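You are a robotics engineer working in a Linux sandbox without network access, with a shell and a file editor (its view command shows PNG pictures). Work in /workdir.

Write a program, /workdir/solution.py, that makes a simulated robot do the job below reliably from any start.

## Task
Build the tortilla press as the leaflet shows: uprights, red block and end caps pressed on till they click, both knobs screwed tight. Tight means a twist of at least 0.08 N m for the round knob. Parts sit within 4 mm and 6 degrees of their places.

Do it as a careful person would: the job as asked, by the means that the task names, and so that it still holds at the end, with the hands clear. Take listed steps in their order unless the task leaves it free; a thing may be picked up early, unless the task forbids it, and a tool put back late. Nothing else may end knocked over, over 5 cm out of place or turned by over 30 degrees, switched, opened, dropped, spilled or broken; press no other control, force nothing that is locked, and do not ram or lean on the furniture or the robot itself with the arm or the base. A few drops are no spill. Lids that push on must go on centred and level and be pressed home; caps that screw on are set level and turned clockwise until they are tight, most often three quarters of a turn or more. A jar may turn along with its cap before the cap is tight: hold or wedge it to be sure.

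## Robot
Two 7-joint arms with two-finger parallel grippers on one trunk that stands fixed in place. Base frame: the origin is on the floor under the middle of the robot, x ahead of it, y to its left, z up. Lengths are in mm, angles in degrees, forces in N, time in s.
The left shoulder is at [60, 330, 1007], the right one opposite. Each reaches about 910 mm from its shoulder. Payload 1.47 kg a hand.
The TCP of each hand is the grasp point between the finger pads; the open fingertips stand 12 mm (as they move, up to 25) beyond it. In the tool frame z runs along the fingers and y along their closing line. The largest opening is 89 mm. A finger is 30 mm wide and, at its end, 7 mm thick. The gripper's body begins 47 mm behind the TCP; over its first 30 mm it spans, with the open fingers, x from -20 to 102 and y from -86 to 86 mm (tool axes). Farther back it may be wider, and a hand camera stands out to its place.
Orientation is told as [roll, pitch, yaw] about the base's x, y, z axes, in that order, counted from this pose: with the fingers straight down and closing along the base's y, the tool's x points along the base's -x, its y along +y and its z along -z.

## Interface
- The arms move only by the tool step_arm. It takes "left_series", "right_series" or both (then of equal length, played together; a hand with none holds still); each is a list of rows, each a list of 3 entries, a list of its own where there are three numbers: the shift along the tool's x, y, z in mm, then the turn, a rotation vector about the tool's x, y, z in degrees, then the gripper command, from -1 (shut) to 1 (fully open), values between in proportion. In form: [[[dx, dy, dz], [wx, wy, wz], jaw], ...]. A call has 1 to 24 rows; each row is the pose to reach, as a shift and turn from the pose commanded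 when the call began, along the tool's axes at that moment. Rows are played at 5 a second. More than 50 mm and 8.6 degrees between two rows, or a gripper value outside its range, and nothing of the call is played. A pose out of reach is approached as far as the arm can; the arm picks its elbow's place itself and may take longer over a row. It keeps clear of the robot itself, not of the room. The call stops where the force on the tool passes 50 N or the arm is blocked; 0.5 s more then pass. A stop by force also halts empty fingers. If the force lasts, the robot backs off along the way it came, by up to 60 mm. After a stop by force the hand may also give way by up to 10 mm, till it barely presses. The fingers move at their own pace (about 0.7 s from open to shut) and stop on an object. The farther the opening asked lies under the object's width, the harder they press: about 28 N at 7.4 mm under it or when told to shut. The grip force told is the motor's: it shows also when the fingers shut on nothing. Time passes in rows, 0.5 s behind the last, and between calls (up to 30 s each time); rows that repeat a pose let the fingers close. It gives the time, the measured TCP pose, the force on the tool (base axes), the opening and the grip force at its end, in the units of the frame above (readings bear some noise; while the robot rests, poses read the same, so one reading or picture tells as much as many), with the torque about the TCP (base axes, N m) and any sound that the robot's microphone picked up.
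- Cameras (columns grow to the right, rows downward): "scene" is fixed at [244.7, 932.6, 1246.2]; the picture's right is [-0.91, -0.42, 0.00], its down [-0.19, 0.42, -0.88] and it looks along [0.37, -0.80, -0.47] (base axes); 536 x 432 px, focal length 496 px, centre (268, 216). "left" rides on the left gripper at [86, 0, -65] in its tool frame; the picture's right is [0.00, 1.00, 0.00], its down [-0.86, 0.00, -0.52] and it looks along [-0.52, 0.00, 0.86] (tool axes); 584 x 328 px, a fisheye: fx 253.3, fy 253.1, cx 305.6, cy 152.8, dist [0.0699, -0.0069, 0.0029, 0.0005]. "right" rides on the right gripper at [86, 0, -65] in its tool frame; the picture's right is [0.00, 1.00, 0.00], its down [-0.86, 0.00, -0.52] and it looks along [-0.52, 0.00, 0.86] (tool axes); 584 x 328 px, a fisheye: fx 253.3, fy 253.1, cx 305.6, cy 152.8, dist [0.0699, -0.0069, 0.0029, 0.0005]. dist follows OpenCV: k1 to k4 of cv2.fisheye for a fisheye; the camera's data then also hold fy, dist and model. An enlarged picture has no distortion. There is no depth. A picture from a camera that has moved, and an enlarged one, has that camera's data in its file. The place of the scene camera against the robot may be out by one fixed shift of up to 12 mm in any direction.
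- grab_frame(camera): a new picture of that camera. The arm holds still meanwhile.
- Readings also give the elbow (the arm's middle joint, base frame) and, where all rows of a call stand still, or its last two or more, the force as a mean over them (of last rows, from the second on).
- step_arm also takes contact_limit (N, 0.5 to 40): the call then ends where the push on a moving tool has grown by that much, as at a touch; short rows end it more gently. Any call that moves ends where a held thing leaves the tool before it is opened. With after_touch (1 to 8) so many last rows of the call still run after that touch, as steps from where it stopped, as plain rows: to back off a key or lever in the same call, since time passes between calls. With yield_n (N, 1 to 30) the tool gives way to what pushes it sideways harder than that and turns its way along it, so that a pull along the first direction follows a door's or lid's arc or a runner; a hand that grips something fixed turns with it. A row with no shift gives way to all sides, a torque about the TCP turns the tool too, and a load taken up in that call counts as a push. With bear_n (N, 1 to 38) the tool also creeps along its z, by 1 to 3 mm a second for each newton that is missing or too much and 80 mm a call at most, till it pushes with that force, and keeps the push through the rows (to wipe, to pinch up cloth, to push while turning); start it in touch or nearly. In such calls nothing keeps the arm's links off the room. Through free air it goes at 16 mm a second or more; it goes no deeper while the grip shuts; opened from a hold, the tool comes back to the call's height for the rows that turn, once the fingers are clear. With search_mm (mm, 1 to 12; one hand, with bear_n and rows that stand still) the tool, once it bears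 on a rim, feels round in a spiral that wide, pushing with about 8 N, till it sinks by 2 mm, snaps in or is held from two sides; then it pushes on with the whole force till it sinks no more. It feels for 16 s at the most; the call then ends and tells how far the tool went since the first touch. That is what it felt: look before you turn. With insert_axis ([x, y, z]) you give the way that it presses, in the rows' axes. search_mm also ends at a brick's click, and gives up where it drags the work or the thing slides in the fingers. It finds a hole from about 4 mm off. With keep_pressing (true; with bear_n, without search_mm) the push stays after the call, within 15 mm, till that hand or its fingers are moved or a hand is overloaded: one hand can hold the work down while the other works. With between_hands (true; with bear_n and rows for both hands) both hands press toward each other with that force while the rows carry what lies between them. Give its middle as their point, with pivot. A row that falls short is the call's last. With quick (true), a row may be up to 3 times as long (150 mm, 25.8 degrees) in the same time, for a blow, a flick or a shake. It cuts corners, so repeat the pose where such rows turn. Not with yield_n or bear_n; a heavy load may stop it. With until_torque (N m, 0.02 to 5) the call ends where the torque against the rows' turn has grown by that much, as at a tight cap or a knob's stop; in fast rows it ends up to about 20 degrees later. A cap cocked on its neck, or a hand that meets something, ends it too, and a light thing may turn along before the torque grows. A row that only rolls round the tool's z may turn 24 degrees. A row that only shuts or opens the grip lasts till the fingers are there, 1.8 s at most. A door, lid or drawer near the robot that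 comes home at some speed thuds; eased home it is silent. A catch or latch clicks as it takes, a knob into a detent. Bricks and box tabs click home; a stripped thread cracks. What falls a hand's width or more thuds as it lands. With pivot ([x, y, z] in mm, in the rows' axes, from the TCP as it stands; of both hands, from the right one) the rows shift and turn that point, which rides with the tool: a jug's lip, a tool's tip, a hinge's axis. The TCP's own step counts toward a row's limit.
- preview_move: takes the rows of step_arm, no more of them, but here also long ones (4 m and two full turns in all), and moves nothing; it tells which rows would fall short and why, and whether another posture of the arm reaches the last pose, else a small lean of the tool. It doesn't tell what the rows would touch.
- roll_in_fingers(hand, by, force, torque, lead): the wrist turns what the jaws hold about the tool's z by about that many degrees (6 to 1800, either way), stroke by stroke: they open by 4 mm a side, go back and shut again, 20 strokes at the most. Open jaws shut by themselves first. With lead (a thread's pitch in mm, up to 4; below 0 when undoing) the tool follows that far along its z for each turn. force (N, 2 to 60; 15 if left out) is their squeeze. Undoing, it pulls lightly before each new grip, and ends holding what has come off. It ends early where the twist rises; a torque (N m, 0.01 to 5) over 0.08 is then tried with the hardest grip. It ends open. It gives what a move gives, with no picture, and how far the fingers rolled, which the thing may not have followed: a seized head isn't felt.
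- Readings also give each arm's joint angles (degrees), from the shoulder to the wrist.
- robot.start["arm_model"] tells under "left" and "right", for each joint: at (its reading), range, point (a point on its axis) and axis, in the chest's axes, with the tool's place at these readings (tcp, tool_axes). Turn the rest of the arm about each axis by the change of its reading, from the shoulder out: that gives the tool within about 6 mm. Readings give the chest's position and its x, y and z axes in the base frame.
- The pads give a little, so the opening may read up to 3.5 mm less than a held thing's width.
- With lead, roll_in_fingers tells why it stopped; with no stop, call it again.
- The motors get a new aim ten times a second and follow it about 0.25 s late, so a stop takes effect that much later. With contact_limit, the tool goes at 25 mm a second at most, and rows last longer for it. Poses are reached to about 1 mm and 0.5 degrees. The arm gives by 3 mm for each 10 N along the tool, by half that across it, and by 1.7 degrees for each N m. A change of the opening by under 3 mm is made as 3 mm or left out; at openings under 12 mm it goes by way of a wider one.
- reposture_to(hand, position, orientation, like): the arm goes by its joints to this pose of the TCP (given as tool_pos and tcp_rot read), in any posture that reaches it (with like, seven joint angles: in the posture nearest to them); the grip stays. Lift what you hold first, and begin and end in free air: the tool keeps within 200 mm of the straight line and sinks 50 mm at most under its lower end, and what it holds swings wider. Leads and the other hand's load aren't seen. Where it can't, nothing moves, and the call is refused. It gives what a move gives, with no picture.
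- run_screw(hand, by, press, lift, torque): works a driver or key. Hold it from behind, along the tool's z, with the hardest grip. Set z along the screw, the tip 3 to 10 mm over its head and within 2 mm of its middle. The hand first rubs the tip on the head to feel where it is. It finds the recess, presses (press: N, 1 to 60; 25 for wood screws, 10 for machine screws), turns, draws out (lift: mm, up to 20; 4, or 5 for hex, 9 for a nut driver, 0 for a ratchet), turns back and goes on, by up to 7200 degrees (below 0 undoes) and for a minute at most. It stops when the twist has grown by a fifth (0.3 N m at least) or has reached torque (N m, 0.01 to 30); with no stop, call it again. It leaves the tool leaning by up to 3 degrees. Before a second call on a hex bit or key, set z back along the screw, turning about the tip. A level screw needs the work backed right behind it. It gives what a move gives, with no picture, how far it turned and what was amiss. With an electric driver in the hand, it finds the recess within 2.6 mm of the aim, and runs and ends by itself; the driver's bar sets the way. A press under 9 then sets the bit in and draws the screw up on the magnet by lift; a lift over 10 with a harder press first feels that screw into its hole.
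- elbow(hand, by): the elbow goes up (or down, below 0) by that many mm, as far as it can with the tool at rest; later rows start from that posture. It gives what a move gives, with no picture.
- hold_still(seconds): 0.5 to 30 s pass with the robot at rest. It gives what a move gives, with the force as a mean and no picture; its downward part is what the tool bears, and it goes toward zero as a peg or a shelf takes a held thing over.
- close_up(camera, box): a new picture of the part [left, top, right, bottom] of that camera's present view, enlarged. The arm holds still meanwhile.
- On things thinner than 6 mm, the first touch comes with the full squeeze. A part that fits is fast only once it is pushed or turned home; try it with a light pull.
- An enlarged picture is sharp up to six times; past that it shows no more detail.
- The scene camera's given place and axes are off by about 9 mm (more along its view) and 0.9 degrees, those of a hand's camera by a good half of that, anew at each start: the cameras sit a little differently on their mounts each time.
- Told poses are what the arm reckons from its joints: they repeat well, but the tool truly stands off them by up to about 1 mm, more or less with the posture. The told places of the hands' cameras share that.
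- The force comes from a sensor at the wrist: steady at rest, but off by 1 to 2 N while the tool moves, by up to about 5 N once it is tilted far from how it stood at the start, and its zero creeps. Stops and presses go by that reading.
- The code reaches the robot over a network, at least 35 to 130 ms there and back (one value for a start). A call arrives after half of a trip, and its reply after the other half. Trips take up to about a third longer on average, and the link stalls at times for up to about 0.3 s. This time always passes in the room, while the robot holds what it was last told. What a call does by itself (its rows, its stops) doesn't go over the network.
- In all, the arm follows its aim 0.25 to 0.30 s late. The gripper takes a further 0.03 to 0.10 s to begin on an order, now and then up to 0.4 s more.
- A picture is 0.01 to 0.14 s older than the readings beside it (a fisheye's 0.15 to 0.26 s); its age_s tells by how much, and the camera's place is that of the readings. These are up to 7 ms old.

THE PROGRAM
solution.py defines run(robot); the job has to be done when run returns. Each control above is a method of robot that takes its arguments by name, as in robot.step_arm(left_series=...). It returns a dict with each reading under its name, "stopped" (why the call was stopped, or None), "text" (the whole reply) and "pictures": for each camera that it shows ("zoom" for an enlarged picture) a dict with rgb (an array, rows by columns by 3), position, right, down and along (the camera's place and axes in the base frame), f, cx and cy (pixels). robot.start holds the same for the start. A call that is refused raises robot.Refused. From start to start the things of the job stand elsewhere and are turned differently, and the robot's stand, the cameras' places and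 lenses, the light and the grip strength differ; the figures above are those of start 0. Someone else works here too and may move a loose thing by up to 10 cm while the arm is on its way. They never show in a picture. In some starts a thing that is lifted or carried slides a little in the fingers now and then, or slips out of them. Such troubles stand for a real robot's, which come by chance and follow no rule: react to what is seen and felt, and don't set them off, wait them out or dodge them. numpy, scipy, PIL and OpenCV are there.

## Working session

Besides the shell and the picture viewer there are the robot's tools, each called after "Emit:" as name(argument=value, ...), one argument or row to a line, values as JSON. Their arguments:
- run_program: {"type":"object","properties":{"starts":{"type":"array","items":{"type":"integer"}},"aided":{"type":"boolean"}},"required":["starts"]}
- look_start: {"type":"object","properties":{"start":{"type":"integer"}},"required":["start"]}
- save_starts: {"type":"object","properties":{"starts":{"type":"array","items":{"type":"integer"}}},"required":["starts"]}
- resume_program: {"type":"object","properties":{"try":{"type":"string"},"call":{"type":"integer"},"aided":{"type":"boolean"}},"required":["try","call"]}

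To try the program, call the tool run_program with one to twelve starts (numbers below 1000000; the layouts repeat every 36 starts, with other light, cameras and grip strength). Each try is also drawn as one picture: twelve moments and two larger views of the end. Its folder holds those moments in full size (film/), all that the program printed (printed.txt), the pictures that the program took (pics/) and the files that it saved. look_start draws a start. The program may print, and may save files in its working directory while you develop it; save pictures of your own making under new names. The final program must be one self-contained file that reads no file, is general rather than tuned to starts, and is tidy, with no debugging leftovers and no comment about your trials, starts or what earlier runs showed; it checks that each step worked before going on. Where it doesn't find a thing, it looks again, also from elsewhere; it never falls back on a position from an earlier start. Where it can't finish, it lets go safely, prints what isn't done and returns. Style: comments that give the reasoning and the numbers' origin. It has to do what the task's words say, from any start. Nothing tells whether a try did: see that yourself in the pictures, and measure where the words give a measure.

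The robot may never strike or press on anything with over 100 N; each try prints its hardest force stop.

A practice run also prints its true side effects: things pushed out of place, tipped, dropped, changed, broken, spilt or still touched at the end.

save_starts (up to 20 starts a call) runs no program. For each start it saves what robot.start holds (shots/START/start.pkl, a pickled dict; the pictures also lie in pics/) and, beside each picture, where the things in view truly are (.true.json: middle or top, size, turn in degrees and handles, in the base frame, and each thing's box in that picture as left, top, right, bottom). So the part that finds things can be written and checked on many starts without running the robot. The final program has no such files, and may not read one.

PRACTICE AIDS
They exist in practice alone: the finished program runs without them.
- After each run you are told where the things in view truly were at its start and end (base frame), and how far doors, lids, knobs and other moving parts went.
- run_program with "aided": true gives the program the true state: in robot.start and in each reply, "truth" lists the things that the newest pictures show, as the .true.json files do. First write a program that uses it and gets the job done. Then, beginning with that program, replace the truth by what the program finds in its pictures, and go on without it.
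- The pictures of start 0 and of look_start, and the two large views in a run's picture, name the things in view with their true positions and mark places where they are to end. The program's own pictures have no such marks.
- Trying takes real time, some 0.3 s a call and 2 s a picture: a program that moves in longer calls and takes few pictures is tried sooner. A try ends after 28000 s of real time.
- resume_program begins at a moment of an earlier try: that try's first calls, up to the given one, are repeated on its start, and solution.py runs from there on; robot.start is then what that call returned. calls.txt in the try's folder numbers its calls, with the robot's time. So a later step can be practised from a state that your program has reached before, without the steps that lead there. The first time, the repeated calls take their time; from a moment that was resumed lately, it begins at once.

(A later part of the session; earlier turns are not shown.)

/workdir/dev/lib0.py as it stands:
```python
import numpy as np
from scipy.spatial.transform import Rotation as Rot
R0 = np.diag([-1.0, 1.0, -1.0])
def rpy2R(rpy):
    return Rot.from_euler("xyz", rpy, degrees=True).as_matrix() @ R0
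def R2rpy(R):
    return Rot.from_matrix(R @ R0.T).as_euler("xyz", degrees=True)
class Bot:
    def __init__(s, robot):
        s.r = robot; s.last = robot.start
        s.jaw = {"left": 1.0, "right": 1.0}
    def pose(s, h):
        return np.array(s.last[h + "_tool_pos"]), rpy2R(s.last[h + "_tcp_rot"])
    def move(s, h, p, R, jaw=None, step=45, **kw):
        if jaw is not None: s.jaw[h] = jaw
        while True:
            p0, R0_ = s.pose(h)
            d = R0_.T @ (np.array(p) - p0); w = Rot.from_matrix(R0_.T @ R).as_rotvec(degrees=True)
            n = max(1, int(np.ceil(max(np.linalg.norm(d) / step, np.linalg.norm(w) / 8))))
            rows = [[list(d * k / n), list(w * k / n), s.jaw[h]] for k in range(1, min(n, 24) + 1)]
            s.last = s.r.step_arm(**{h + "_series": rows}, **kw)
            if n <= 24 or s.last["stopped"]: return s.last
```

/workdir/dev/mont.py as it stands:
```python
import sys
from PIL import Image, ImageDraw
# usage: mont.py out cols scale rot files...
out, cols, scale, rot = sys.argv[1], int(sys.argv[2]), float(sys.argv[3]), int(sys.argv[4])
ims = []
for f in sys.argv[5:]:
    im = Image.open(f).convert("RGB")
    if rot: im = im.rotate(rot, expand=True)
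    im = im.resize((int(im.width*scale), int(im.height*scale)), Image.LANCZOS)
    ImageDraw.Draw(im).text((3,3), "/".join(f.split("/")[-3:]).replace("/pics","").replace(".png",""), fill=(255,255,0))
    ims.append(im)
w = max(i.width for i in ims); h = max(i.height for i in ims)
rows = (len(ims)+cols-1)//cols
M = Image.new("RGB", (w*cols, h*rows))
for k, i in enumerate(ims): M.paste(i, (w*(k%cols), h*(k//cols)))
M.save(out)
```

```bash
cd /workdir; cat > dev/truth.py <<'EOF'
import json,sys
def truth(s):
    th={}
    for c in ['scene','left','right']:
        for t in json.load(open(f'/workdir/shots/{s}/pics/000_{c}.true.json'))['things']:
            th[(t['name'],tuple(t['centre']))]=t
    return [t for k,t in sorted(th.items())]
if __name__=='__main__':
    for s in map(int,sys.argv[1:]):
        print(s, '; '.join(f"{t['name'].replace('press ','').replace('short cheek','chk').replace('tall ','').replace('round ','').replace('pressure ','')} {int(t['centre'][0])},{int(t['centre'][1])},{int(t['centre'][2])} y{int(t['yaw'])} t{t['tilt']} top{int(t['foot_top_z'][1])}" for t in truth(s) if t['name'] not in('cork rest','press plate board','press lever board','short pin','red end cap')))
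EOF
python3 dev/truth.py 12 13 14 15 16 17 18 19 20 21 22 23; python3 dev/mont.py /tmp/m2.png 3 1 180 $(for i in 12 13 14 15 16 17 18 19 20 21 22 23; do echo shots/$i/pics/000_right.png; done)
```

```text
12 long pin 587,-246,760 y-89 t90 top770; base 606,17,757 y-177 t0 top774; lever 551,-462,768 y89 t4 top796; plate 665,443,769 y172 t0 top788; block 680,248,769 y0 t0 top786; knob 452,247,766 y-46 t0 top782; knob 498,318,766 y170 t0 top782; chk 416,381,756 y0 t90 top771; chk 542,246,759 y-112 t90 top768; post 668,-305,759 y-171 t90 top768; post 818,-300,749 y-17 t90 top758
13 long pin 547,-349,760 y-91 t90 top770; base 523,-119,757 y-120 t0 top774; lever 530,-551,768 y-45 t0 top787; plate 582,265,769 y0 t0 top788; block 630,148,769 y0 t0 top786; knob 428,408,756 y142 t180 top772; knob 570,372,756 y-104 t0 top772; chk 455,266,759 y-12 t90 top768; chk 497,151,759 y-4 t90 top768; post 702,-361,806 y100 t0 top862; post 762,-442,749 y-117 t90 top758
14 long pin 585,-353,760 y-87 t90 top770; base 582,-77,757 y-63 t0 top774; lever 625,-515,768 y169 t0 top787; plate 672,358,768 y-178 t7 top796; block 680,141,769 y0 t0 top786; knob 437,233,766 y151 t0 top782; knob 793,205,756 y-18 t180 top772; chk 425,295,759 y15 t90 top768; chk 528,280,759 y-5 t90 top768; post 658,-292,754 y-76 t88 top769; post 660,-392,759 y168 t90 top768
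15 long pin 644,-195,760 y-89 t90 top770; base 668,83,757 y6 t0 top774; lever 710,-425,767 y59 t4 top794; plate 682,415,769 y0 t0 top788; block 650,291,766 y-170 t0 top783; knob 535,503,766 y-12 t0 top782; knob 854,352,756 y-90 t180 top772; chk 467,465,757 y-25 t97 top774; chk 480,331,759 y-167 t90 top768; post 670,-141,755 y82 t88 top769; post 841,-270,755 y-76 t84 top770
16 long pin 603,-202,760 y-93 t90 top770; base 608,51,757 y83 t0 top774; lever 481,-415,768 y-75 t4 top796; plate 666,428,769 y-4 t0 top788; block 565,295,766 y176 t0 top783; knob 513,375,766 y37 t0 top782; knob 516,459,766 y-99 t0 top782; chk 418,449,757 y-18 t95 top774; chk 469,505,759 y-103 t90 top768; post 783,-331,756 y56 t96 top771; post 805,-216,755 y64 t95 top769
17 long pin 549,-197,760 y-90 t90 top770; base 586,51,757 y-108 t0 top774; lever 593,-353,768 y25 t0 top787; plate 677,457,769 y99 t0 top788; block 630,298,769 y0 t0 top786; knob 419,329,766 y-53 t0 top782; knob 482,311,766 y35 t0 top782; chk 449,519,756 y74 t86 top771; chk 510,391,759 y68 t90 top768; post 661,-138,754 y99 t90 top767; post 767,-260,749 y-23 t90 top758
18 long pin 641,-245,760 y-85 t90 top770; base 625,-6,757 y-92 t0 top774; lever 593,-431,768 y-12 t0 top787; plate 681,417,769 y-66 t0 top788; block 799,243,766 y-97 t0 top783; knob 514,297,766 y-88 t0 top782; knob 638,245,766 y46 t0 top782; chk 476,405,759 y176 t90 top768; chk 555,380,759 y165 t90 top768; post 837,-363,754 y-162 t90 top768; post 859,-290,749 y-156 t90 top758
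19 long pin 499,-297,760 y-90 t90 top770; base 503,-25,757 y-49 t0 top774; lever 524,-479,768 y-142 t0 top787; plate 532,315,769 y0 t0 top788; block 580,198,769 y0 t0 top786; knob 357,220,766 y56 t0 top782; knob 470,197,766 y90 t0 top782; chk 317,305,756 y179 t90 top772; chk 522,430,755 y-160 t99 top770; post 666,-327,756 y168 t93 top772; post 697,-379,749 y160 t90 top758
20 long pin 597,-299,760 y-90 t90 top770; base 574,-27,757 y88 t0 top774; lever 551,-500,768 y50 t0 top787; plate 603,409,769 y12 t6 top797; block 680,198,769 y0 t0 top786; knob 501,269,766 y-103 t0 top782; knob 684,281,766 y-14 t0 top782; chk 417,282,756 y-1 t90 top772; chk 453,431,754 y-63 t85 top769; post 713,-225,749 y-109 t90 top758; post 791,-332,749 y19 t90 top758
21 long pin 494,-302,760 y-87 t90 top770; base 461,-6,757 y159 t0 top774; lever 558,-534,764 y-7 t9 top788; plate 504,313,769 y-178 t0 top788; block 687,225,754 y-85 t46 top777; knob 340,191,766 y66 t0 top782; knob 422,429,756 y115 t0 top772; chk 358,234,759 y63 t90 top768; chk 641,284,759 y-21 t90 top768; post 663,-347,756 y-178 t91 top771; post 699,-295,796 y103 t0 top852
22 long pin 590,-350,760 y-87 t90 top770; base 576,-122,757 y162 t0 top774; lever 528,-568,768 y-68 t4 top796; plate 626,318,769 y-158 t0 top788; block 761,165,756 y-157 t0 top773; knob 439,141,766 y174 t0 top782; knob 564,156,766 y-161 t0 top782; chk 433,198,759 y-175 t90 top768; chk 462,364,757 y108 t95 top773; post 736,-471,759 y-77 t90 top768; post 793,-423,755 y49 t94 top769
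23 long pin 700,-299,760 y-88 t90 top770; base 710,-12,757 y-175 t0 top774; lever 739,-473,768 y176 t0 top787; plate 808,383,769 y-17 t0 top788; block 546,325,766 y2 t0 top783; knob 567,241,766 y136 t0 top782; knob 719,207,766 y69 t0 top782; chk 561,420,756 y-124 t97 top772; chk 617,331,759 y133 t90 top768; post 726,-252,755 y-91 t91 top770; post 880,-376,755 y19 t93 top770
```

View /tmp/m2.png

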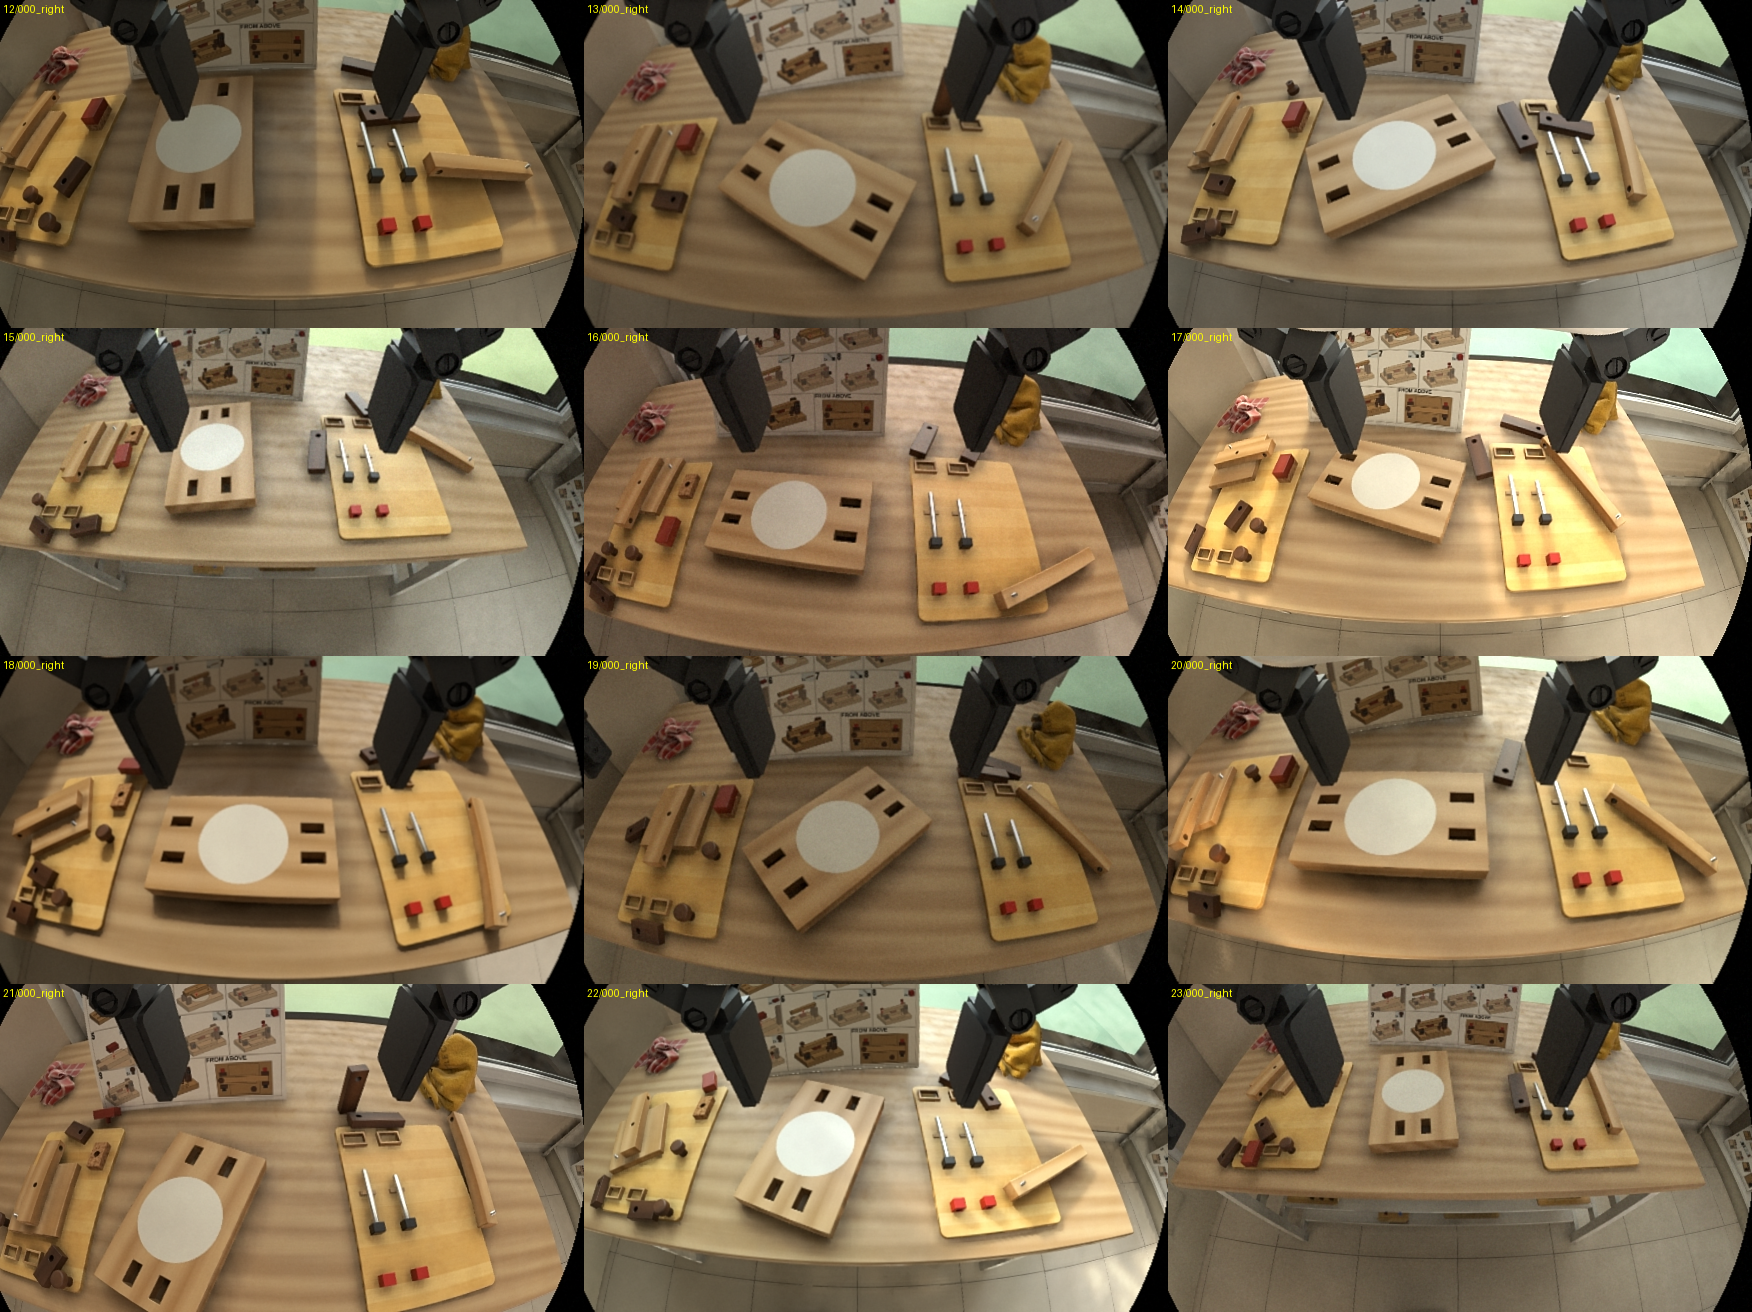

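```bash
cd /workdir
cat >> dev/lib0.py <<'EOF'
def fish(cam, x, y):
    r = np.hypot(x, y); t = np.arctan(r); k = cam["dist"]
    s = t * (1 + k[0]*t**2 + k[1]*t**4 + k[2]*t**6 + k[3]*t**8) / max(r, 1e-9)
    return cam["cx"] + cam["f"] * x * s, cam["cy"] + cam["fy"] * y * s
CAMP = np.array([86.0, 0, -65]); CAMR = np.array([[0, 1, 0], [-0.855, 0, -0.519], [-0.519, 0, 0.855]]).T
def zoom(b, h, P, rad):
    p, R = b.pose(h); cam = b.r.start["pictures"][h]
    q = (R @ CAMR).T @ (np.array(P) - p - R @ CAMP)
    x, y, s = q[0] / q[2], q[1] / q[2], rad / q[2] * np.linalg.norm(q) / q[2]
    (u0, v0), (u1, v1) = fish(cam, x - s, y), fish(cam, x + s, y)
    v = int(np.clip((v0 + v1) / 2, 8, 320))
    return b.r.close_up(camera=h, box=[int(max(u0, 0)), v - 8, int(min(u1, 584)), v + 8])
def turn(b, h, p, yaw, tilt=(0, 0)):
    # go via intermediate yaws so the wrist turns the right way
    y0 = b.yaw[h]; p0, _ = b.pose(h); n = max(1, int(np.ceil(abs(yaw - y0) / 150)))
    for k in range(1, n + 1):
        R = Rot.from_euler("xy", np.array(tilt) * k / n, degrees=True).as_matrix() @ rpy2R([0, 0, y0 + (yaw - y0) * k / n])
        r = b.move(h, p0 + (np.array(p) - p0) * k / n, R)
    b.yaw[h] = yaw
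    if r["stopped"]: print("STOP", r["stopped"])
    return r
def look(b, h, P, yaw, height, rad, back=0.3, tilt=(0, 0)):
    R = Rot.from_euler("xy", tilt, degrees=True).as_matrix() @ rpy2R([0, 0, yaw])
    p = np.array(P) - R @ (CAMP + height * np.array([-back, 0, 1]))
    r = turn(b, h, p, yaw, tilt)
    b.last = b.r.hold_still(seconds=0.5)
    print(h, P, yaw, np.round(b.pose(h)[0] - p, 1), b.last[h + "_joint angles"])
    return zoom(b, h, P, rad)
EOF
cat dev/lib0.py > solution.py; cat >> solution.py <<'EOF'
import time
def run(robot):
    b = Bot(robot); b.yaw = {"left": 0, "right": 0}
    B = [545, -38, 774]
    turn(b, "left", [400, 400, 1050], 90)
    for yaw, tilt in ((-30, (0, 0)), (-90, (0, 0)), (-160, (0, 0)), (-230, (0, 0)), (-160, (0, -20)), (-90, (20, 0))):
        look(b, "right", B, yaw, 260, 170, tilt=tilt)
    look(b, "right", [440, -30, 774], -150, 170, 70)
    look(b, "right", [440, -30, 774], -90, 170, 70)
    look(b, "right", [650, -47, 774], -90, 170, 70)
    look(b, "right", [650, -47, 774], -180, 170, 70)
    for yaw, tilt in ((-180, (0, 0)), (-90, (0, 0)), (-90, (25, 0)), (-270, (-25, 0))):
        look(b, "right", [555, -340, 760], yaw, 180, 70, tilt=tilt)
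    for yaw, tilt in ((-180, (0, 0)), (-90, (0, 0)), (-30, (0, -20))):
        look(b, "right", [432, -334, 760], yaw, 180, 45, tilt=tilt)
    for yaw, tilt in ((-90, (0, 0)), (-180, (0, 0)), (-270, (-20, 0))):
        look(b, "right", [489, -454, 768], yaw, 220, 140, tilt=tilt)
        zoom(b, "right", [385, -420, 768], 35); zoom(b, "right", [590, -487, 768], 35)
    for yaw, tilt in ((-180, (0, 0)), (-90, (0, -10))):
        look(b, "right", [780, -380, 758], yaw, 220, 85, tilt=tilt, back=0.0 if yaw == -180 else 0.3)
    turn(b, "right", [400, -400, 1050], -90)
    for yaw, tilt in ((90, (0, 0)), (180, (0, 0)), (270, (0, 0)), (60, (-20, 0))):
        look(b, "left", [654, 387, 775], yaw, 220, 125, tilt=tilt)
    for yaw, tilt in ((90, (0, 0)), (180, (0, 0)), (90, (-25, 0))):
        look(b, "left", [630, 198, 775], yaw, 180, 45, tilt=tilt)
        zoom(b, "left", [713, 217, 757], 35); zoom(b, "left", [522, 218, 766], 35)
    for yaw, tilt in ((90, (0, 0)), (180, (0, 0)), (270, (0, 0))):
        look(b, "left", [410, 335, 760], yaw, 180, 90, tilt=tilt)
EOF
```

```text
(no output)
```

Emit:
run_program(
  starts=[5],
  aided=true,
)

```text
start 5: the program ran to its end; ended at 133 s after 112 calls; force stops 0; side effects: none; picture: runs/007_start5/film.png
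truly, at the start (base frame, mm): press base middle [545.0, -38.0, 757.0], turned -5.0 degrees; press plate middle [654.0, 387.0, 769.0], turned -30.0 degrees; press lever middle [489.0, -454.0, 768.0], turned 162.0 degrees; long pin middle [558.0, -312.0, 760.0], turned -92.0 degrees; short pin middle [549.0, -366.0, 760.0], turned -92.0 degrees; short cheek middle [366.0, 327.0, 756.0], turned -1.0 degrees; short cheek middle [455.0, 345.0, 759.0], turned 171.0 degrees; tall post middle [786.0, -409.0, 749.0], turned 75.0 degrees; tall post middle [775.0, -355.0, 749.0], turned 80.0 degrees; pressure block middle [630.0, 198.0, 769.0], turned 0.0 degrees; red end cap middle [433.0, -307.0, 760.0], turned -92.0 degrees; red end cap middle [431.0, -361.0, 760.0], turned -92.0 degrees; round knob middle [522.0, 218.0, 766.0], turned 75.0 degrees; round knob middle [713.0, 217.0, 757.0], turned 89.0 degrees; press plate board middle [540.0, 285.0, 750.0], turned -90.0 degrees; cork rest middle [630.0, 198.0, 758.0], turned -90.0 degrees
truly, at the end (base frame, mm): press base middle [545.0, -38.0, 757.0], turned -5.0 degrees; press plate middle [654.0, 387.0, 769.0], turned -30.0 degrees; press lever middle [489.0, -454.0, 768.0], turned 162.0 degrees; long pin middle [558.0, -312.0, 760.0], turned -92.0 degrees; short pin middle [549.0, -366.0, 760.0], turned -92.0 degrees; short cheek middle [366.0, 327.0, 756.0], turned -1.0 degrees; short cheek middle [455.0, 345.0, 759.0], turned 171.0 degrees; tall post middle [786.0, -409.0, 749.0], turned 75.0 degrees; tall post middle [775.0, -355.0, 749.0], turned 80.0 degrees; pressure block middle [630.0, 198.0, 769.0], turned 0.0 degrees; red end cap middle [433.0, -307.0, 760.0], turned -92.0 degrees; red end cap middle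 [431.0, -361.0, 760.0], turned -92.0 degrees; round knob middle [522.0, 218.0, 766.0], turned 75.0 degrees; round knob middle [713.0, 217.0, 757.0], turned 89.0 degrees; press plate board middle [540.0, 285.0, 750.0], turned -90.0 degrees; cork rest middle [630.0, 198.0, 758.0], turned -90.0 degrees
89.5, 51.4, 86.8, 51.3]
right [545, -38, 774] -160 [ 0.5 -0.6 -0.1] [126.5, 45.1, -98.8, 125.0, 45.4, 51.7, -13.7]
right [545, -38, 774] -90 [-0.5  0.4 -0.3] [76.8, 18.4, -66.0, 110.4, 41.2, 63.9, -97.2]
right [440, -30, 774] -150 [0.5 0.1 0.9] [120.1, 32.0, -87.5, 126.6, 38.4, 58.5, -19.6]
right [440, -30, 774] -90 [ 0.   0.7 -1.1] [106.5, 18.8, -74.7, 125.3, 23.3, 51.9, -72.0]
right [650, -47, 774] -90 [-0.2  0.2  0.7] [55.5, 49.5, -51.3, 75.9, 38.5, 72.3, -86.9]
right [650, -47, 774] -180 [-0.2  0.   0.4] [68.5, 54.3, -65.3, 80.9, 49.8, 76.2, 0.6]
right [555, -340, 760] -180 [ 0.3 -0.8  0.2] [75.7, 37.0, -85.0, 123.4, 43.2, 61.1, -32.7]
right [555, -340, 760] -90 [-0.6  0.2  0. ] [54.7, 23.9, -64.3, 118.0, 26.6, 54.1, -113.6]
right [555, -340, 760] -90 [ 0.2 -0.4 -0.2] [23.0, 29.7, -49.1, 109.0, 47.9, 71.5, -138.7]
right [555, -340, 760] -270 [-0.2 -0.2  0.8] [84.0, 72.9, -87.9, 110.9, 51.4, 72.1, 69.3]
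right [432, -334, 760] -180 [ 0.1  1.  -0.7] [112.0, 40.3, -114.8, 148.1, 42.9, 59.8, -34.1]
right [432, -334, 760] -90 [ 0.2 -0.8  0.6] [116.3, 19.1, -122.6, 143.8, 21.5, 49.0, -112.1]
right [432, -334, 760] -30 [-0.3  0.2 -0.4] [154.1, 27.2, -152.4, 163.7, 31.0, 23.2, -175.5]
right [489, -454, 768] -90 [-0.1  0.2 -0.1] [119.1, 0.6, -137.6, 125.1, 0.3, 55.3, -108.7]
right [489, -454, 768] -180 [0.2 0.4 0.4] [116.5, 7.1, -134.4, 129.9, 6.3, 55.4, -21.8]
right [489, -454, 768] -270 [ 0.2 -0.  -0.8] [96.2, 20.5, -97.8, 132.1, 0.5, 50.2, 87.7]
right [780, -380, 758] -180 [-0.3  0.2  0.8] [18.6, 40.0, -34.2, 75.6, 22.2, 71.0, -16.5]
right [780, -380, 758] -90 [-0.1  0.2  0.3] [4.8, 42.2, -16.8, 70.0, 14.6, 59.7, -103.1]
left [654, 387, 775] 90 [0.2 0.6 0. ] [7.8, 28.0, -19.4, 87.0, 9.5, 66.7, -103.3]
left [654, 387, 775] 180 [-0.2 -0.1  0.2] [22.5, 25.9, -34.4, 93.5, 15.9, 65.6, -15.9]
left [654, 387, 775] 270 [ 0.3  0.1 -0.2] [32.8, 34.7, -48.3, 87.4, 26.7, 70.0, 70.3]
left [654, 387, 775] 60 [-0.1 -0.1  0.2] [-13.1, 37.1, -8.3, 74.2, 24.5, 77.5, -147.1]
left [630, 198, 775] 90 [ 0.2  1.3 -0.1] [21.9, 25.3, -14.2, 97.2, 7.1, 58.2, -84.8]
left [630, 198, 775] 180 [-0.6 -0.7  0.8] [38.6, 22.4, -28.2, 103.6, 12.6, 57.0, 5.1]
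left [630, 198, 775] 90 [ 0.1 -0.2 -0.7] [3.9, 27.2, -8.1, 99.8, 33.7, 59.7, -112.3]
left [410, 335, 760] 90 [-0.3 -0.1 -0.3] [5.8, -15.3, -11.9, 149.0, -4.3, 46.0, -92.6]
left [410, 335, 760] 180 [0.  0.5 1.5] [-5.3, -22.2, 4.6, 154.8, 2.0, 47.5, -2.5]
left [410, 335, 760] 270 [ 0.1 -0.7 -0.8] [-17.2, -15.9, 21.6, 148.8, 8.3, 46.5, 87.7]
```

```bash
cd /workdir; d=$(ls -d runs/* | tail -1); echo $d; ls $d/pics/*zoom.png | wc -l; tail -3 $d/calls.txt
```

```text
runs/007_start5
44
110 131.6 s step_arm
111 132.7 s hold_still
112 132.7 s close_up
```

```bash
cd /workdir; f=($(ls runs/007_start5/pics/*zoom.png)); python3 dev/mont.py /tmp/m.png 4 0.75 0 ${f[1]} ${f[6]} ${f[8]} ${f[12]} ${f[16]} ${f[20]} ${f[21]} ${f[22]} ${f[26]} ${f[28]} ${f[31]} ${f[38]} ${f[39]} ${f[40]} ${f[41]} ${f[43]}
```

```text
(no output)
```

View /tmp/m.png

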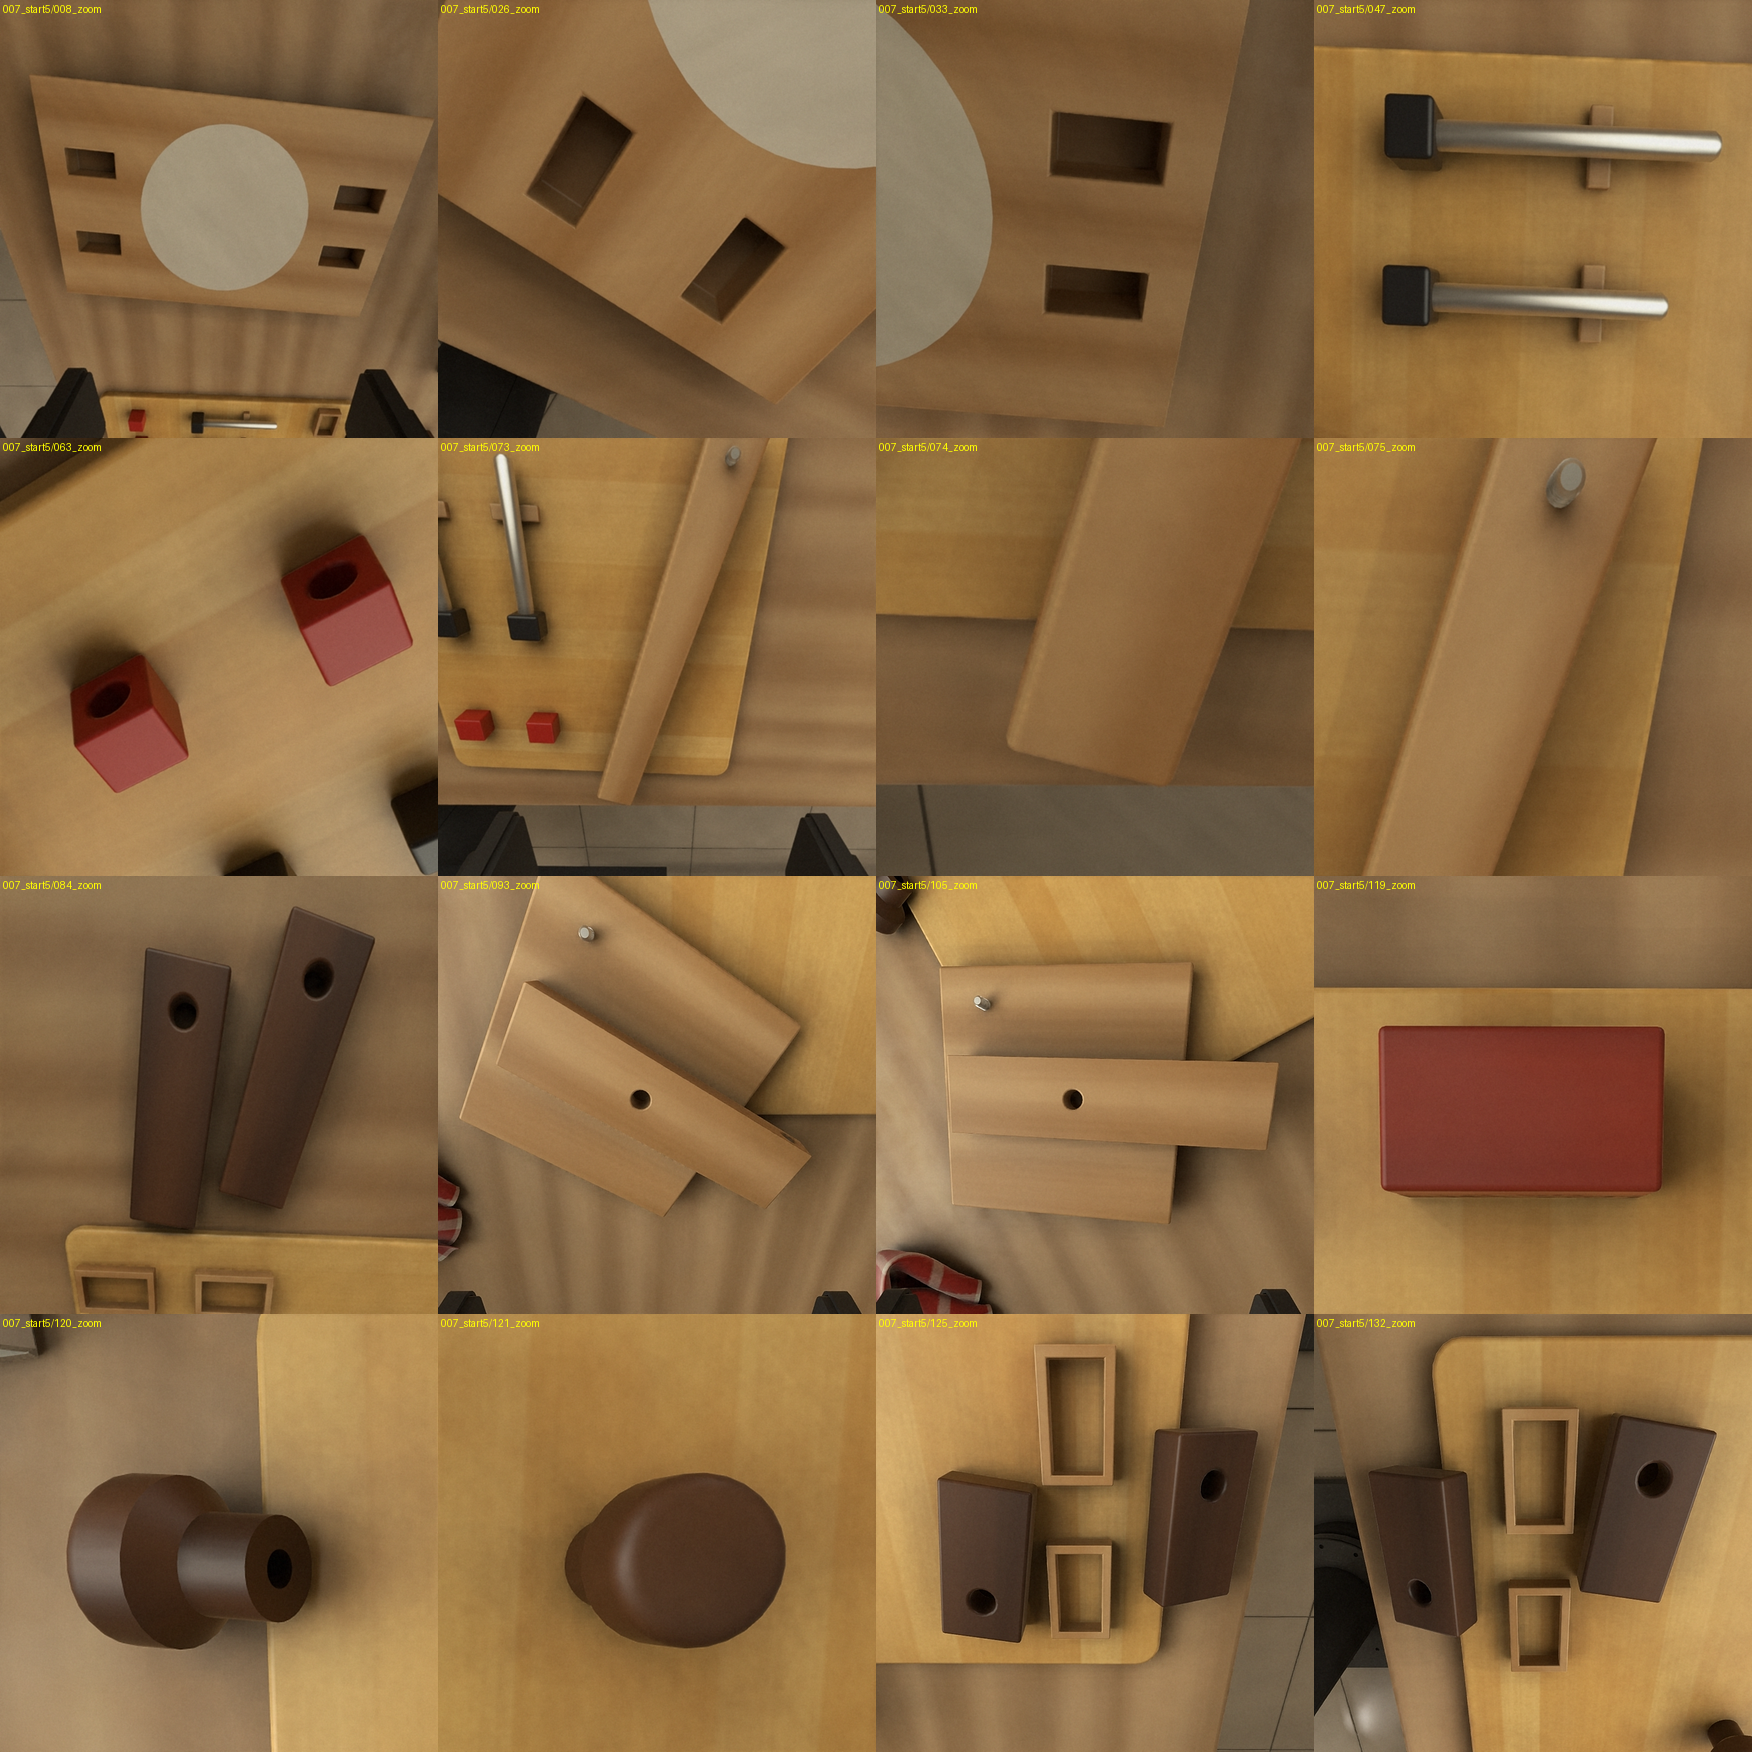

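```bash
mkdir -p /workdir/src; cd /workdir; cat > src/a_geom.py <<'EOF'
import itertools

import cv2
import numpy as np
from scipy.spatial.transform import Rotation

# ----------------------------------------------------------------------------
# Poses: 4 x 4 matrices, lengths in mm, angles in degrees
# ----------------------------------------------------------------------------
X, Y, Z = np.eye(3)


def vec(*values):
    return np.array(values, float)


def unit(v):
    return v / np.maximum(np.linalg.norm(v, axis=-1, keepdims=True), 1e-9)


def turn(axis, degrees):
    return Rotation.from_rotvec(np.asarray(axis, float) * degrees, degrees=True).as_matrix()


def pose(position=(0, 0, 0), rotation=None):
    T = np.eye(4)
    T[:3, 3] = position
    if rotation is not None:
        T[:3, :3] = rotation
    return T


def inv(T):
    return pose(-T[:3, :3].T @ T[:3, 3], T[:3, :3].T)


def apply(T, points):
    return np.asarray(points, float) @ T[:3, :3].T + T[:3, 3]


def shifted(T, offset):
    """T moved by an offset that is given in the outer frame."""
    return pose(offset) @ T


def nudged(T, step):
    """T moved by step[:3] and turned about its own origin by step[3:], in the outer axes."""
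    return pose(T[:3, 3] + step[:3], turn(step[3:], 1) @ T[:3, :3])


def rotvec(R):
    return Rotation.from_matrix(R).as_rotvec(degrees=True)


def difference(A, B):
    """The step that nudges B into A."""
    return np.r_[A[:3, 3] - B[:3, 3], rotvec(A[:3, :3] @ B[:3, :3].T)]


def gap(A, B):
    """Distance and angle between two poses."""
    step = difference(A, B)
    return np.linalg.norm(step[:3]), np.linalg.norm(step[3:])


def angle(a, b):
    return np.degrees(np.arccos(np.clip(unit(a) @ unit(b), -1, 1)))


def heading(v):
    return np.degrees(np.arctan2(v[1], v[0]))


def wrap(degrees):
    return (degrees + 180) % 360 - 180


def aligning(a, b):
    """The smallest rotation that takes direction a to direction b."""
    axis = np.cross(a, b)
    if np.linalg.norm(axis) < 1e-6:
        axis = np.cross(a, X if abs(unit(a)[0]) < 0.9 else Y)
    return turn(unit(axis), angle(a, b))
EOF
cat > src/b_shape.py <<'EOF'


# ----------------------------------------------------------------------------
# Shapes: boxes and rods, with the edges that a camera can see of them
# ----------------------------------------------------------------------------
class Shape:
    """A rigid thing. Each edge sample is a short piece of a rounded edge: a point on the
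    axis of the rounding, the edge's direction, the two faces' normals and the radius."""

    def __init__(self, name, spacing=4.0):
        self.name, self.spacing = name, spacing
        self.boxes, self.rods, self.samples = [], [], []

    def line(self, a, b, n1, n2, radius=0.0, weight=1.0, dark=0.0):
        """dark = 1 marks the rim of a hole, whose darker side is toward n2."""
        count = max(2, int(np.linalg.norm(b - a) / self.spacing))
        margin = min(0.2, 2.0 / np.linalg.norm(b - a))
        for s in np.linspace(margin, 1 - margin, count):
            point = a + s * (b - a) - radius * (n1 + n2)
            self.samples.append(np.r_[point, unit(b - a), n1, n2, radius, weight, dark])

    def ring(self, centre, normal, radius, hole=False, rounding=0.0, weight=1.0, dark=0.0, flat=False):
        """The rim of a hole or of a rod's end; flat, if it is only a change of colour."""
        u = unit(np.cross(normal, X if abs(normal[0]) < 0.9 else Y))
        v = np.cross(normal, u)
        for a in np.linspace(0, 2 * np.pi, max(14, int(6.3 * radius / self.spacing)), endpoint=False):
            out = np.cos(a) * u + np.sin(a) * v
            side = (-out if hole else out) * (1e-3 if hole or flat else 1)
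            point = centre + radius * out - rounding * (normal + side)
            self.samples.append(np.r_[point, np.cross(normal, out), normal, side, rounding, weight, dark])

    def box(self, low, high, rounding=0.0, weight=1.0):
        low, high = vec(*low), vec(*high)
        self.boxes.append((low, high))
        for along in range(3 if weight else 0):
            i, j = (along + 1) % 3, (along + 2) % 3
            for si, sj in itertools.product((-1, 1), repeat=2):
                a = low.copy()
                a[i], a[j] = (low, high)[si > 0][i], (low, high)[sj > 0][j]
                b = a.copy()
                b[along] = high[along]
                self.line(a, b, si * np.eye(3)[i], sj * np.eye(3)[j], rounding, weight)

    def rod(self, x, y, z0, z1, radius, weight=1.0):
        """A cylinder along z. Its two outlines are samples with no normals, one for each side."""
        self.rods.append((vec(x, y, (z0 + z1) / 2), radius, (z1 - z0) / 2))
        for z in np.linspace(z0 + 1.5, z1 - 1.5, max(3, int((z1 - z0) / self.spacing))):
            for side in (-1, 1):
                self.samples.append(np.r_[x, y, z, side * Z, np.zeros(6), radius, weight, 0])

    def done(self):
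        self.samples = np.array(self.samples).reshape(-1, 15)
        return self

    def distance(self, points):
        """Signed distance from the surface, below 0 inside."""
        best = np.full(points.shape[:-1], np.inf)
        for low, high in self.boxes:
            q = np.abs(points - (low + high) / 2) - (high - low) / 2
            best = np.minimum(best, np.linalg.norm(np.maximum(q, 0), axis=-1) + np.minimum(q.max(-1), 0))
        for centre, radius, half in self.rods:
            d = points - centre
            q = np.stack([np.hypot(d[..., 0], d[..., 1]) - radius, np.abs(d[..., 2]) - half], -1)
            best = np.minimum(best, np.linalg.norm(np.maximum(q, 0), axis=-1) + np.minimum(q.max(-1), 0))
        return best

    def hides(self, points, eye, grow):
        """Which points have some of the shape, grown by so many mm, between them and the eye."""
        ray = eye - points
        ray = np.where(np.abs(ray) < 1e-9, 1e-9, ray)
        hidden = np.zeros(len(points), bool)
        for low, high in self.boxes:
            t0, t1 = (low - grow - points) / ray, (high + grow - points) / ray
            hidden |= np.maximum(np.minimum(t0, t1).max(1), 0) < np.minimum(np.maximum(t0, t1).min(1), 1)
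        for centre, radius, half in self.rods:
            d = points - centre
            a = (ray[:, :2] ** 2).sum(1)
            middle = -(d[:, :2] * ray[:, :2]).sum(1) / a
            square = middle ** 2 - ((d[:, :2] ** 2).sum(1) - (radius + grow) ** 2) / a
            reach = np.sqrt(np.maximum(square, 0))
            t0, t1 = (-half - grow - d[:, 2]) / ray[:, 2], (half + grow - d[:, 2]) / ray[:, 2]
            enter = np.maximum(np.maximum(middle - reach, np.minimum(t0, t1)), 0)
            hidden |= (square > 0) & (enter < np.minimum(np.minimum(middle + reach, np.maximum(t0, t1)), 1))
        return hidden

    def edges(self, eye):
        """The edge samples that face an eye: points, directions, weights, and for the rims
        of holes the direction toward the dark side (else 0)."""
        s = self.samples
        axis, along, n1, n2, radius = s[:, :3], s[:, 3:6], s[:, 6:9], s[:, 9:12], s[:, 12:13]
        sight = unit(eye - axis)
        f1, f2 = (n1 * sight).sum(1), (n2 * sight).sum(1)
        is_rod = ~n1.any(1)
        outward = unit(np.cross(along, sight))
        outward *= np.where(((n1 + n2) * outward).sum(1) < 0, -1, 1)[:, None]
        crease = (f1 > 0.05) & (f2 > 0.05)
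        points = axis + radius * np.where(crease[:, None], unit(n1 + n2), outward)
        # Between two lit faces of one colour an edge is faint and its highlight wanders.
        weight = s[:, 13] * np.where(crease, 0.5, 1.0)
        seen = (is_rod | (np.maximum(f1, f2) > 0.15)) & ~self.hides(points, eye, -0.7)
        seen &= np.abs((along * sight).sum(1)) < 0.95
        return points[seen], along[seen], weight[seen], (unit(n2) * s[:, 14:15])[seen]
EOF
cat > dev/measure.py <<'EOF'
import sys, json, glob, numpy as np, cv2
from PIL import Image
from scipy.optimize import least_squares
exec(open('/workdir/src/a_geom.py').read()); exec(open('/workdir/src/b_shape.py').read())
class V:
    def __init__(s, f, hand):
        j = json.load(open(f.replace('.png', '.json'))); s.name=f[-12:-9]
        s.rgb = np.asarray(Image.open(f).convert('RGB')); s.hand = hand
        R = np.array([j['right'], j['down'], j['along']]).T; u, _, vt = np.linalg.svd(R)
        s.told = pose(j['position'], u @ vt); s.f, s.c = j['f'], vec(j['cx'], j['cy'])
        s.img = cv2.GaussianBlur(s.rgb.astype(np.float32), (0, 0), 0.8)
    def T(s, D): return s.told @ nudged(np.eye(4), D[s.hand])
    def proj(s, P, D):
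        q = apply(inv(s.T(D)), P); return q[..., :2] / q[..., 2:] * s.f + s.c - 0.5
def profile(v, uv, n, R):
    k = np.arange(-R - 1, R + 2.); t = np.c_[-n[:, 1], n[:, 0]]
    pr = 0
    for o in (-3, -1.5, 0, 1.5, 3):
        m = (uv[:, None] + k[None, :, None] * n[:, None] + o * t[:, None]).astype(np.float32)
        pr = pr + cv2.remap(v.img, m[..., 0], m[..., 1], cv2.INTER_LINEAR) / 5
    g = (pr[:, 2:] - pr[:, :-2]) / 2 / (pr.mean((1, 2))[:, None, None] + 10)
    lum = g.mean(-1, keepdims=True)
    return np.sqrt(lum[..., 0] ** 2 + 3 * ((g - lum) ** 2).sum(-1)), k[1:-1]
def match(shape, T, v, D, R):
    eye = apply(inv(T), v.T(D)[:3, 3]); P, A, W, dk = shape.edges(eye)
    uv = v.proj(apply(T, P), D); t = unit(v.proj(apply(T, P + A), D) - uv); n = np.c_[-t[:, 1], t[:, 0]]
    ok = (uv > R + 4).all(1) & (uv < 584 - R - 4).all(1)
    if ok.sum() == 0: return None
    g, k = profile(v, uv[ok], n[ok], R)
    i = np.clip((g * np.exp(-k ** 2 / (2 * (0.7*R) ** 2))).argmax(1), 1, len(k) - 2); r = np.arange(len(i))
    a, b, c = g[r, i - 1], g[r, i], g[r, i + 1]
    off = k[i] + np.clip(0.5 * (a - c) / np.minimum(a - 2 * b + c, -1e-9), -1, 1)
    w = W[ok] * b / (b + 0.03)
    return ok, uv[ok] + off[:, None] * n[ok], n[ok], w, eye
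def solve(make, par, T, views, D, free_D=(), Rs=(20, 12, 6, 4, 3), freeT=range(6), fixed=()):
    names = [k for k in par if k not in fixed]; freeT = list(freeT)
    for R in Rs:
        s0 = make(**par)
        ms = [(v, match(s0, T, v, D, R)) for v in views]; ms = [(v, m) for v, m in ms if m]
        def unpack(x):
            st = np.zeros(6); st[freeT] = x[:len(freeT)]; x = x[len(freeT):]
            D2 = dict(D)
            for h in free_D: D2[h] = D[h] + x[:6]; x = x[6:]
            p2 = dict(par)
            for k, d in zip(names, x): p2[k] = par[k] + d
            return nudged(T, st), D2, p2
        # keep sample identity fixed: differentiate the samples through the parameters
        base = s0.samples; dS = []
        for k in names:
            s1 = make(**{**par, k: par[k] + 1e-4}); dS.append((s1.samples - base) / 1e-4 if s1.samples.shape == base.shape else (base - make(**{**par, k: par[k] - 1e-4}).samples) / 1e-4)
        Ps = []
        for v, m in ms:
            P = s0.edges(m[4])[0]; dP = []
            for d in dS:
                s0.samples = base + d * 1e-7; dP.append((s0.edges(m[4])[0] - P)[m[0]] / 1e-7)
            s0.samples = base; Ps.append((P[m[0]], np.array(dP).reshape(len(names), m[0].sum(), 3)))
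        def res(x):
            T2, D2, p2 = unpack(x); dx = x[len(x) - len(names):]
            return np.concatenate([((v.proj(apply(T2, P + np.tensordot(dx, dP, 1)), D2) - m[1]) * m[2]).sum(1) * m[3] for (v, m), (P, dP) in zip(ms, Ps)] + [0.05 * x, (2 if R > 6 else 0) * dx])
        o = least_squares(res, np.zeros(len(freeT) + 6 * len(free_D) + len(names)), loss='cauchy', f_scale=max(0.4, R / 8))
        T, D, par = unpack(o.x)
    print(s0.name, 'med|r|', np.median(np.abs(o.fun)).round(2), {k: round(v, 2) for k, v in par.items()}, 'pos', T[:3, 3].round(1), 'rpy', Rotation.from_matrix(T[:3, :3]).as_euler('xyz', degrees=True).round(1))
    return T, D, par
def draw(items, views, D, out, cols=3, scale=1):
    ims = []
    for v in views:
        im = v.rgb.copy()
        for shape, T in items:
            P = shape.edges(apply(inv(T), v.T(D)[:3, 3]))[0]
            for u in v.proj(apply(T, P), D):
                if np.abs(u).max() < 2000: cv2.circle(im, (int(u[0] * 16), int(u[1] * 16)), 14, (0, 255, 255), -1, cv2.LINE_AA, 4)
        ims.append(cv2.resize(im, None, fx=scale, fy=scale, interpolation=cv2.INTER_AREA))
    while len(ims) % cols: ims.append(np.zeros_like(ims[0]))
    Image.fromarray(np.vstack([np.hstack(ims[i:i + cols]) for i in range(0, len(ims), cols)])).save(out)
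EOF
cat > dev/m1.py <<'EOF'
exec(open('/workdir/dev/measure.py').read())
fs = sorted(glob.glob('/workdir/runs/007_start5/pics/*zoom.png'))
vs = [V(f, 'right' if i < 28 else 'left') for i, f in enumerate(fs)]
def base(cx, cy, px, py, ml, mw, disc, dx, L, W):
    s = Shape('base', 5); s.box((-L/2, -W/2, -34), (L/2, W/2, 0))
    for x, y in ((cx, cy), (cx, -cy), (px, py), (px, -py)):
        for sg in (-1, 1):
            s.line(vec(x - ml/2, y + sg*mw/2, 0), vec(x + ml/2, y + sg*mw/2, 0), Z, -sg*Y*1e-3)
            s.line(vec(x + sg*ml/2, y - mw/2, 0), vec(x + sg*ml/2, y + mw/2, 0), Z, -sg*X*1e-3)
    s.ring(vec(dx, 0, 0.2), Z, disc, flat=True)
    return s.done()
par = dict(cx=-105, cy=30, px=105, py=25, ml=37, mw=19, disc=62, dx=0, L=280, W=170)
D = {'left': np.zeros(6), 'right': np.zeros(6)}
T = pose((545, -38, 774), turn(Z, -5))
T, D, par = solve(base, par, T, vs[:6], D, ['right'], freeT=(0, 1, 5), fixed=('L', 'W'), Rs=(25,20,12,8,5,3))
print(D)
T, D, par = solve(base, par, T, vs[:10], D, ['right'], Rs=(8, 5, 3, 3))
print(D)
draw([(base(**par), T)], [vs[i] for i in (0,4,6,7,8,9)], D, '/tmp/m.png', scale=0.8)
EOF
time python3 dev/m1.py
```

```text
base med|r| 0.21 {'cx': np.float64(-105.06), 'cy': np.float64(32.05), 'px': np.float64(105.37), 'py': np.float64(25.0), 'ml': np.float64(36.83), 'mw': np.float64(18.94), 'disc': np.float64(68.13), 'dx': np.float64(0.07), 'L': 280, 'W': 170} pos [544.4 -36.4 774. ] rpy [ 0.   0.  -5.8]
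{'left': array([0., 0., 0., 0., 0., 0.]), 'right': array([-0.35315681, -1.59729471, -4.64624038, -0.1399097 , -0.75074341,
        0.21332747])}
base med|r| 0.13 {'cx': np.float64(-105.02), 'cy': np.float64(31.97), 'px': np.float64(105.09), 'py': np.float64(24.98), 'ml': np.float64(36.75), 'mw': np.float64(18.93), 'disc': np.float64(68.01), 'dx': np.float64(-0.14), 'L': np.float64(279.79), 'W': np.float64(169.31)} pos [544.6 -36.6 775.1] rpy [ 0.3  0.1 -5.4]
{'left': array([0., 0., 0., 0., 0., 0.]), 'right': array([-0.9120207 , -0.89607862, -4.97278704, -0.07475823, -0.54081218,
       -0.16190669])}
real	0m4.466s
user	0m5.547s
sys	0m0.383s
```

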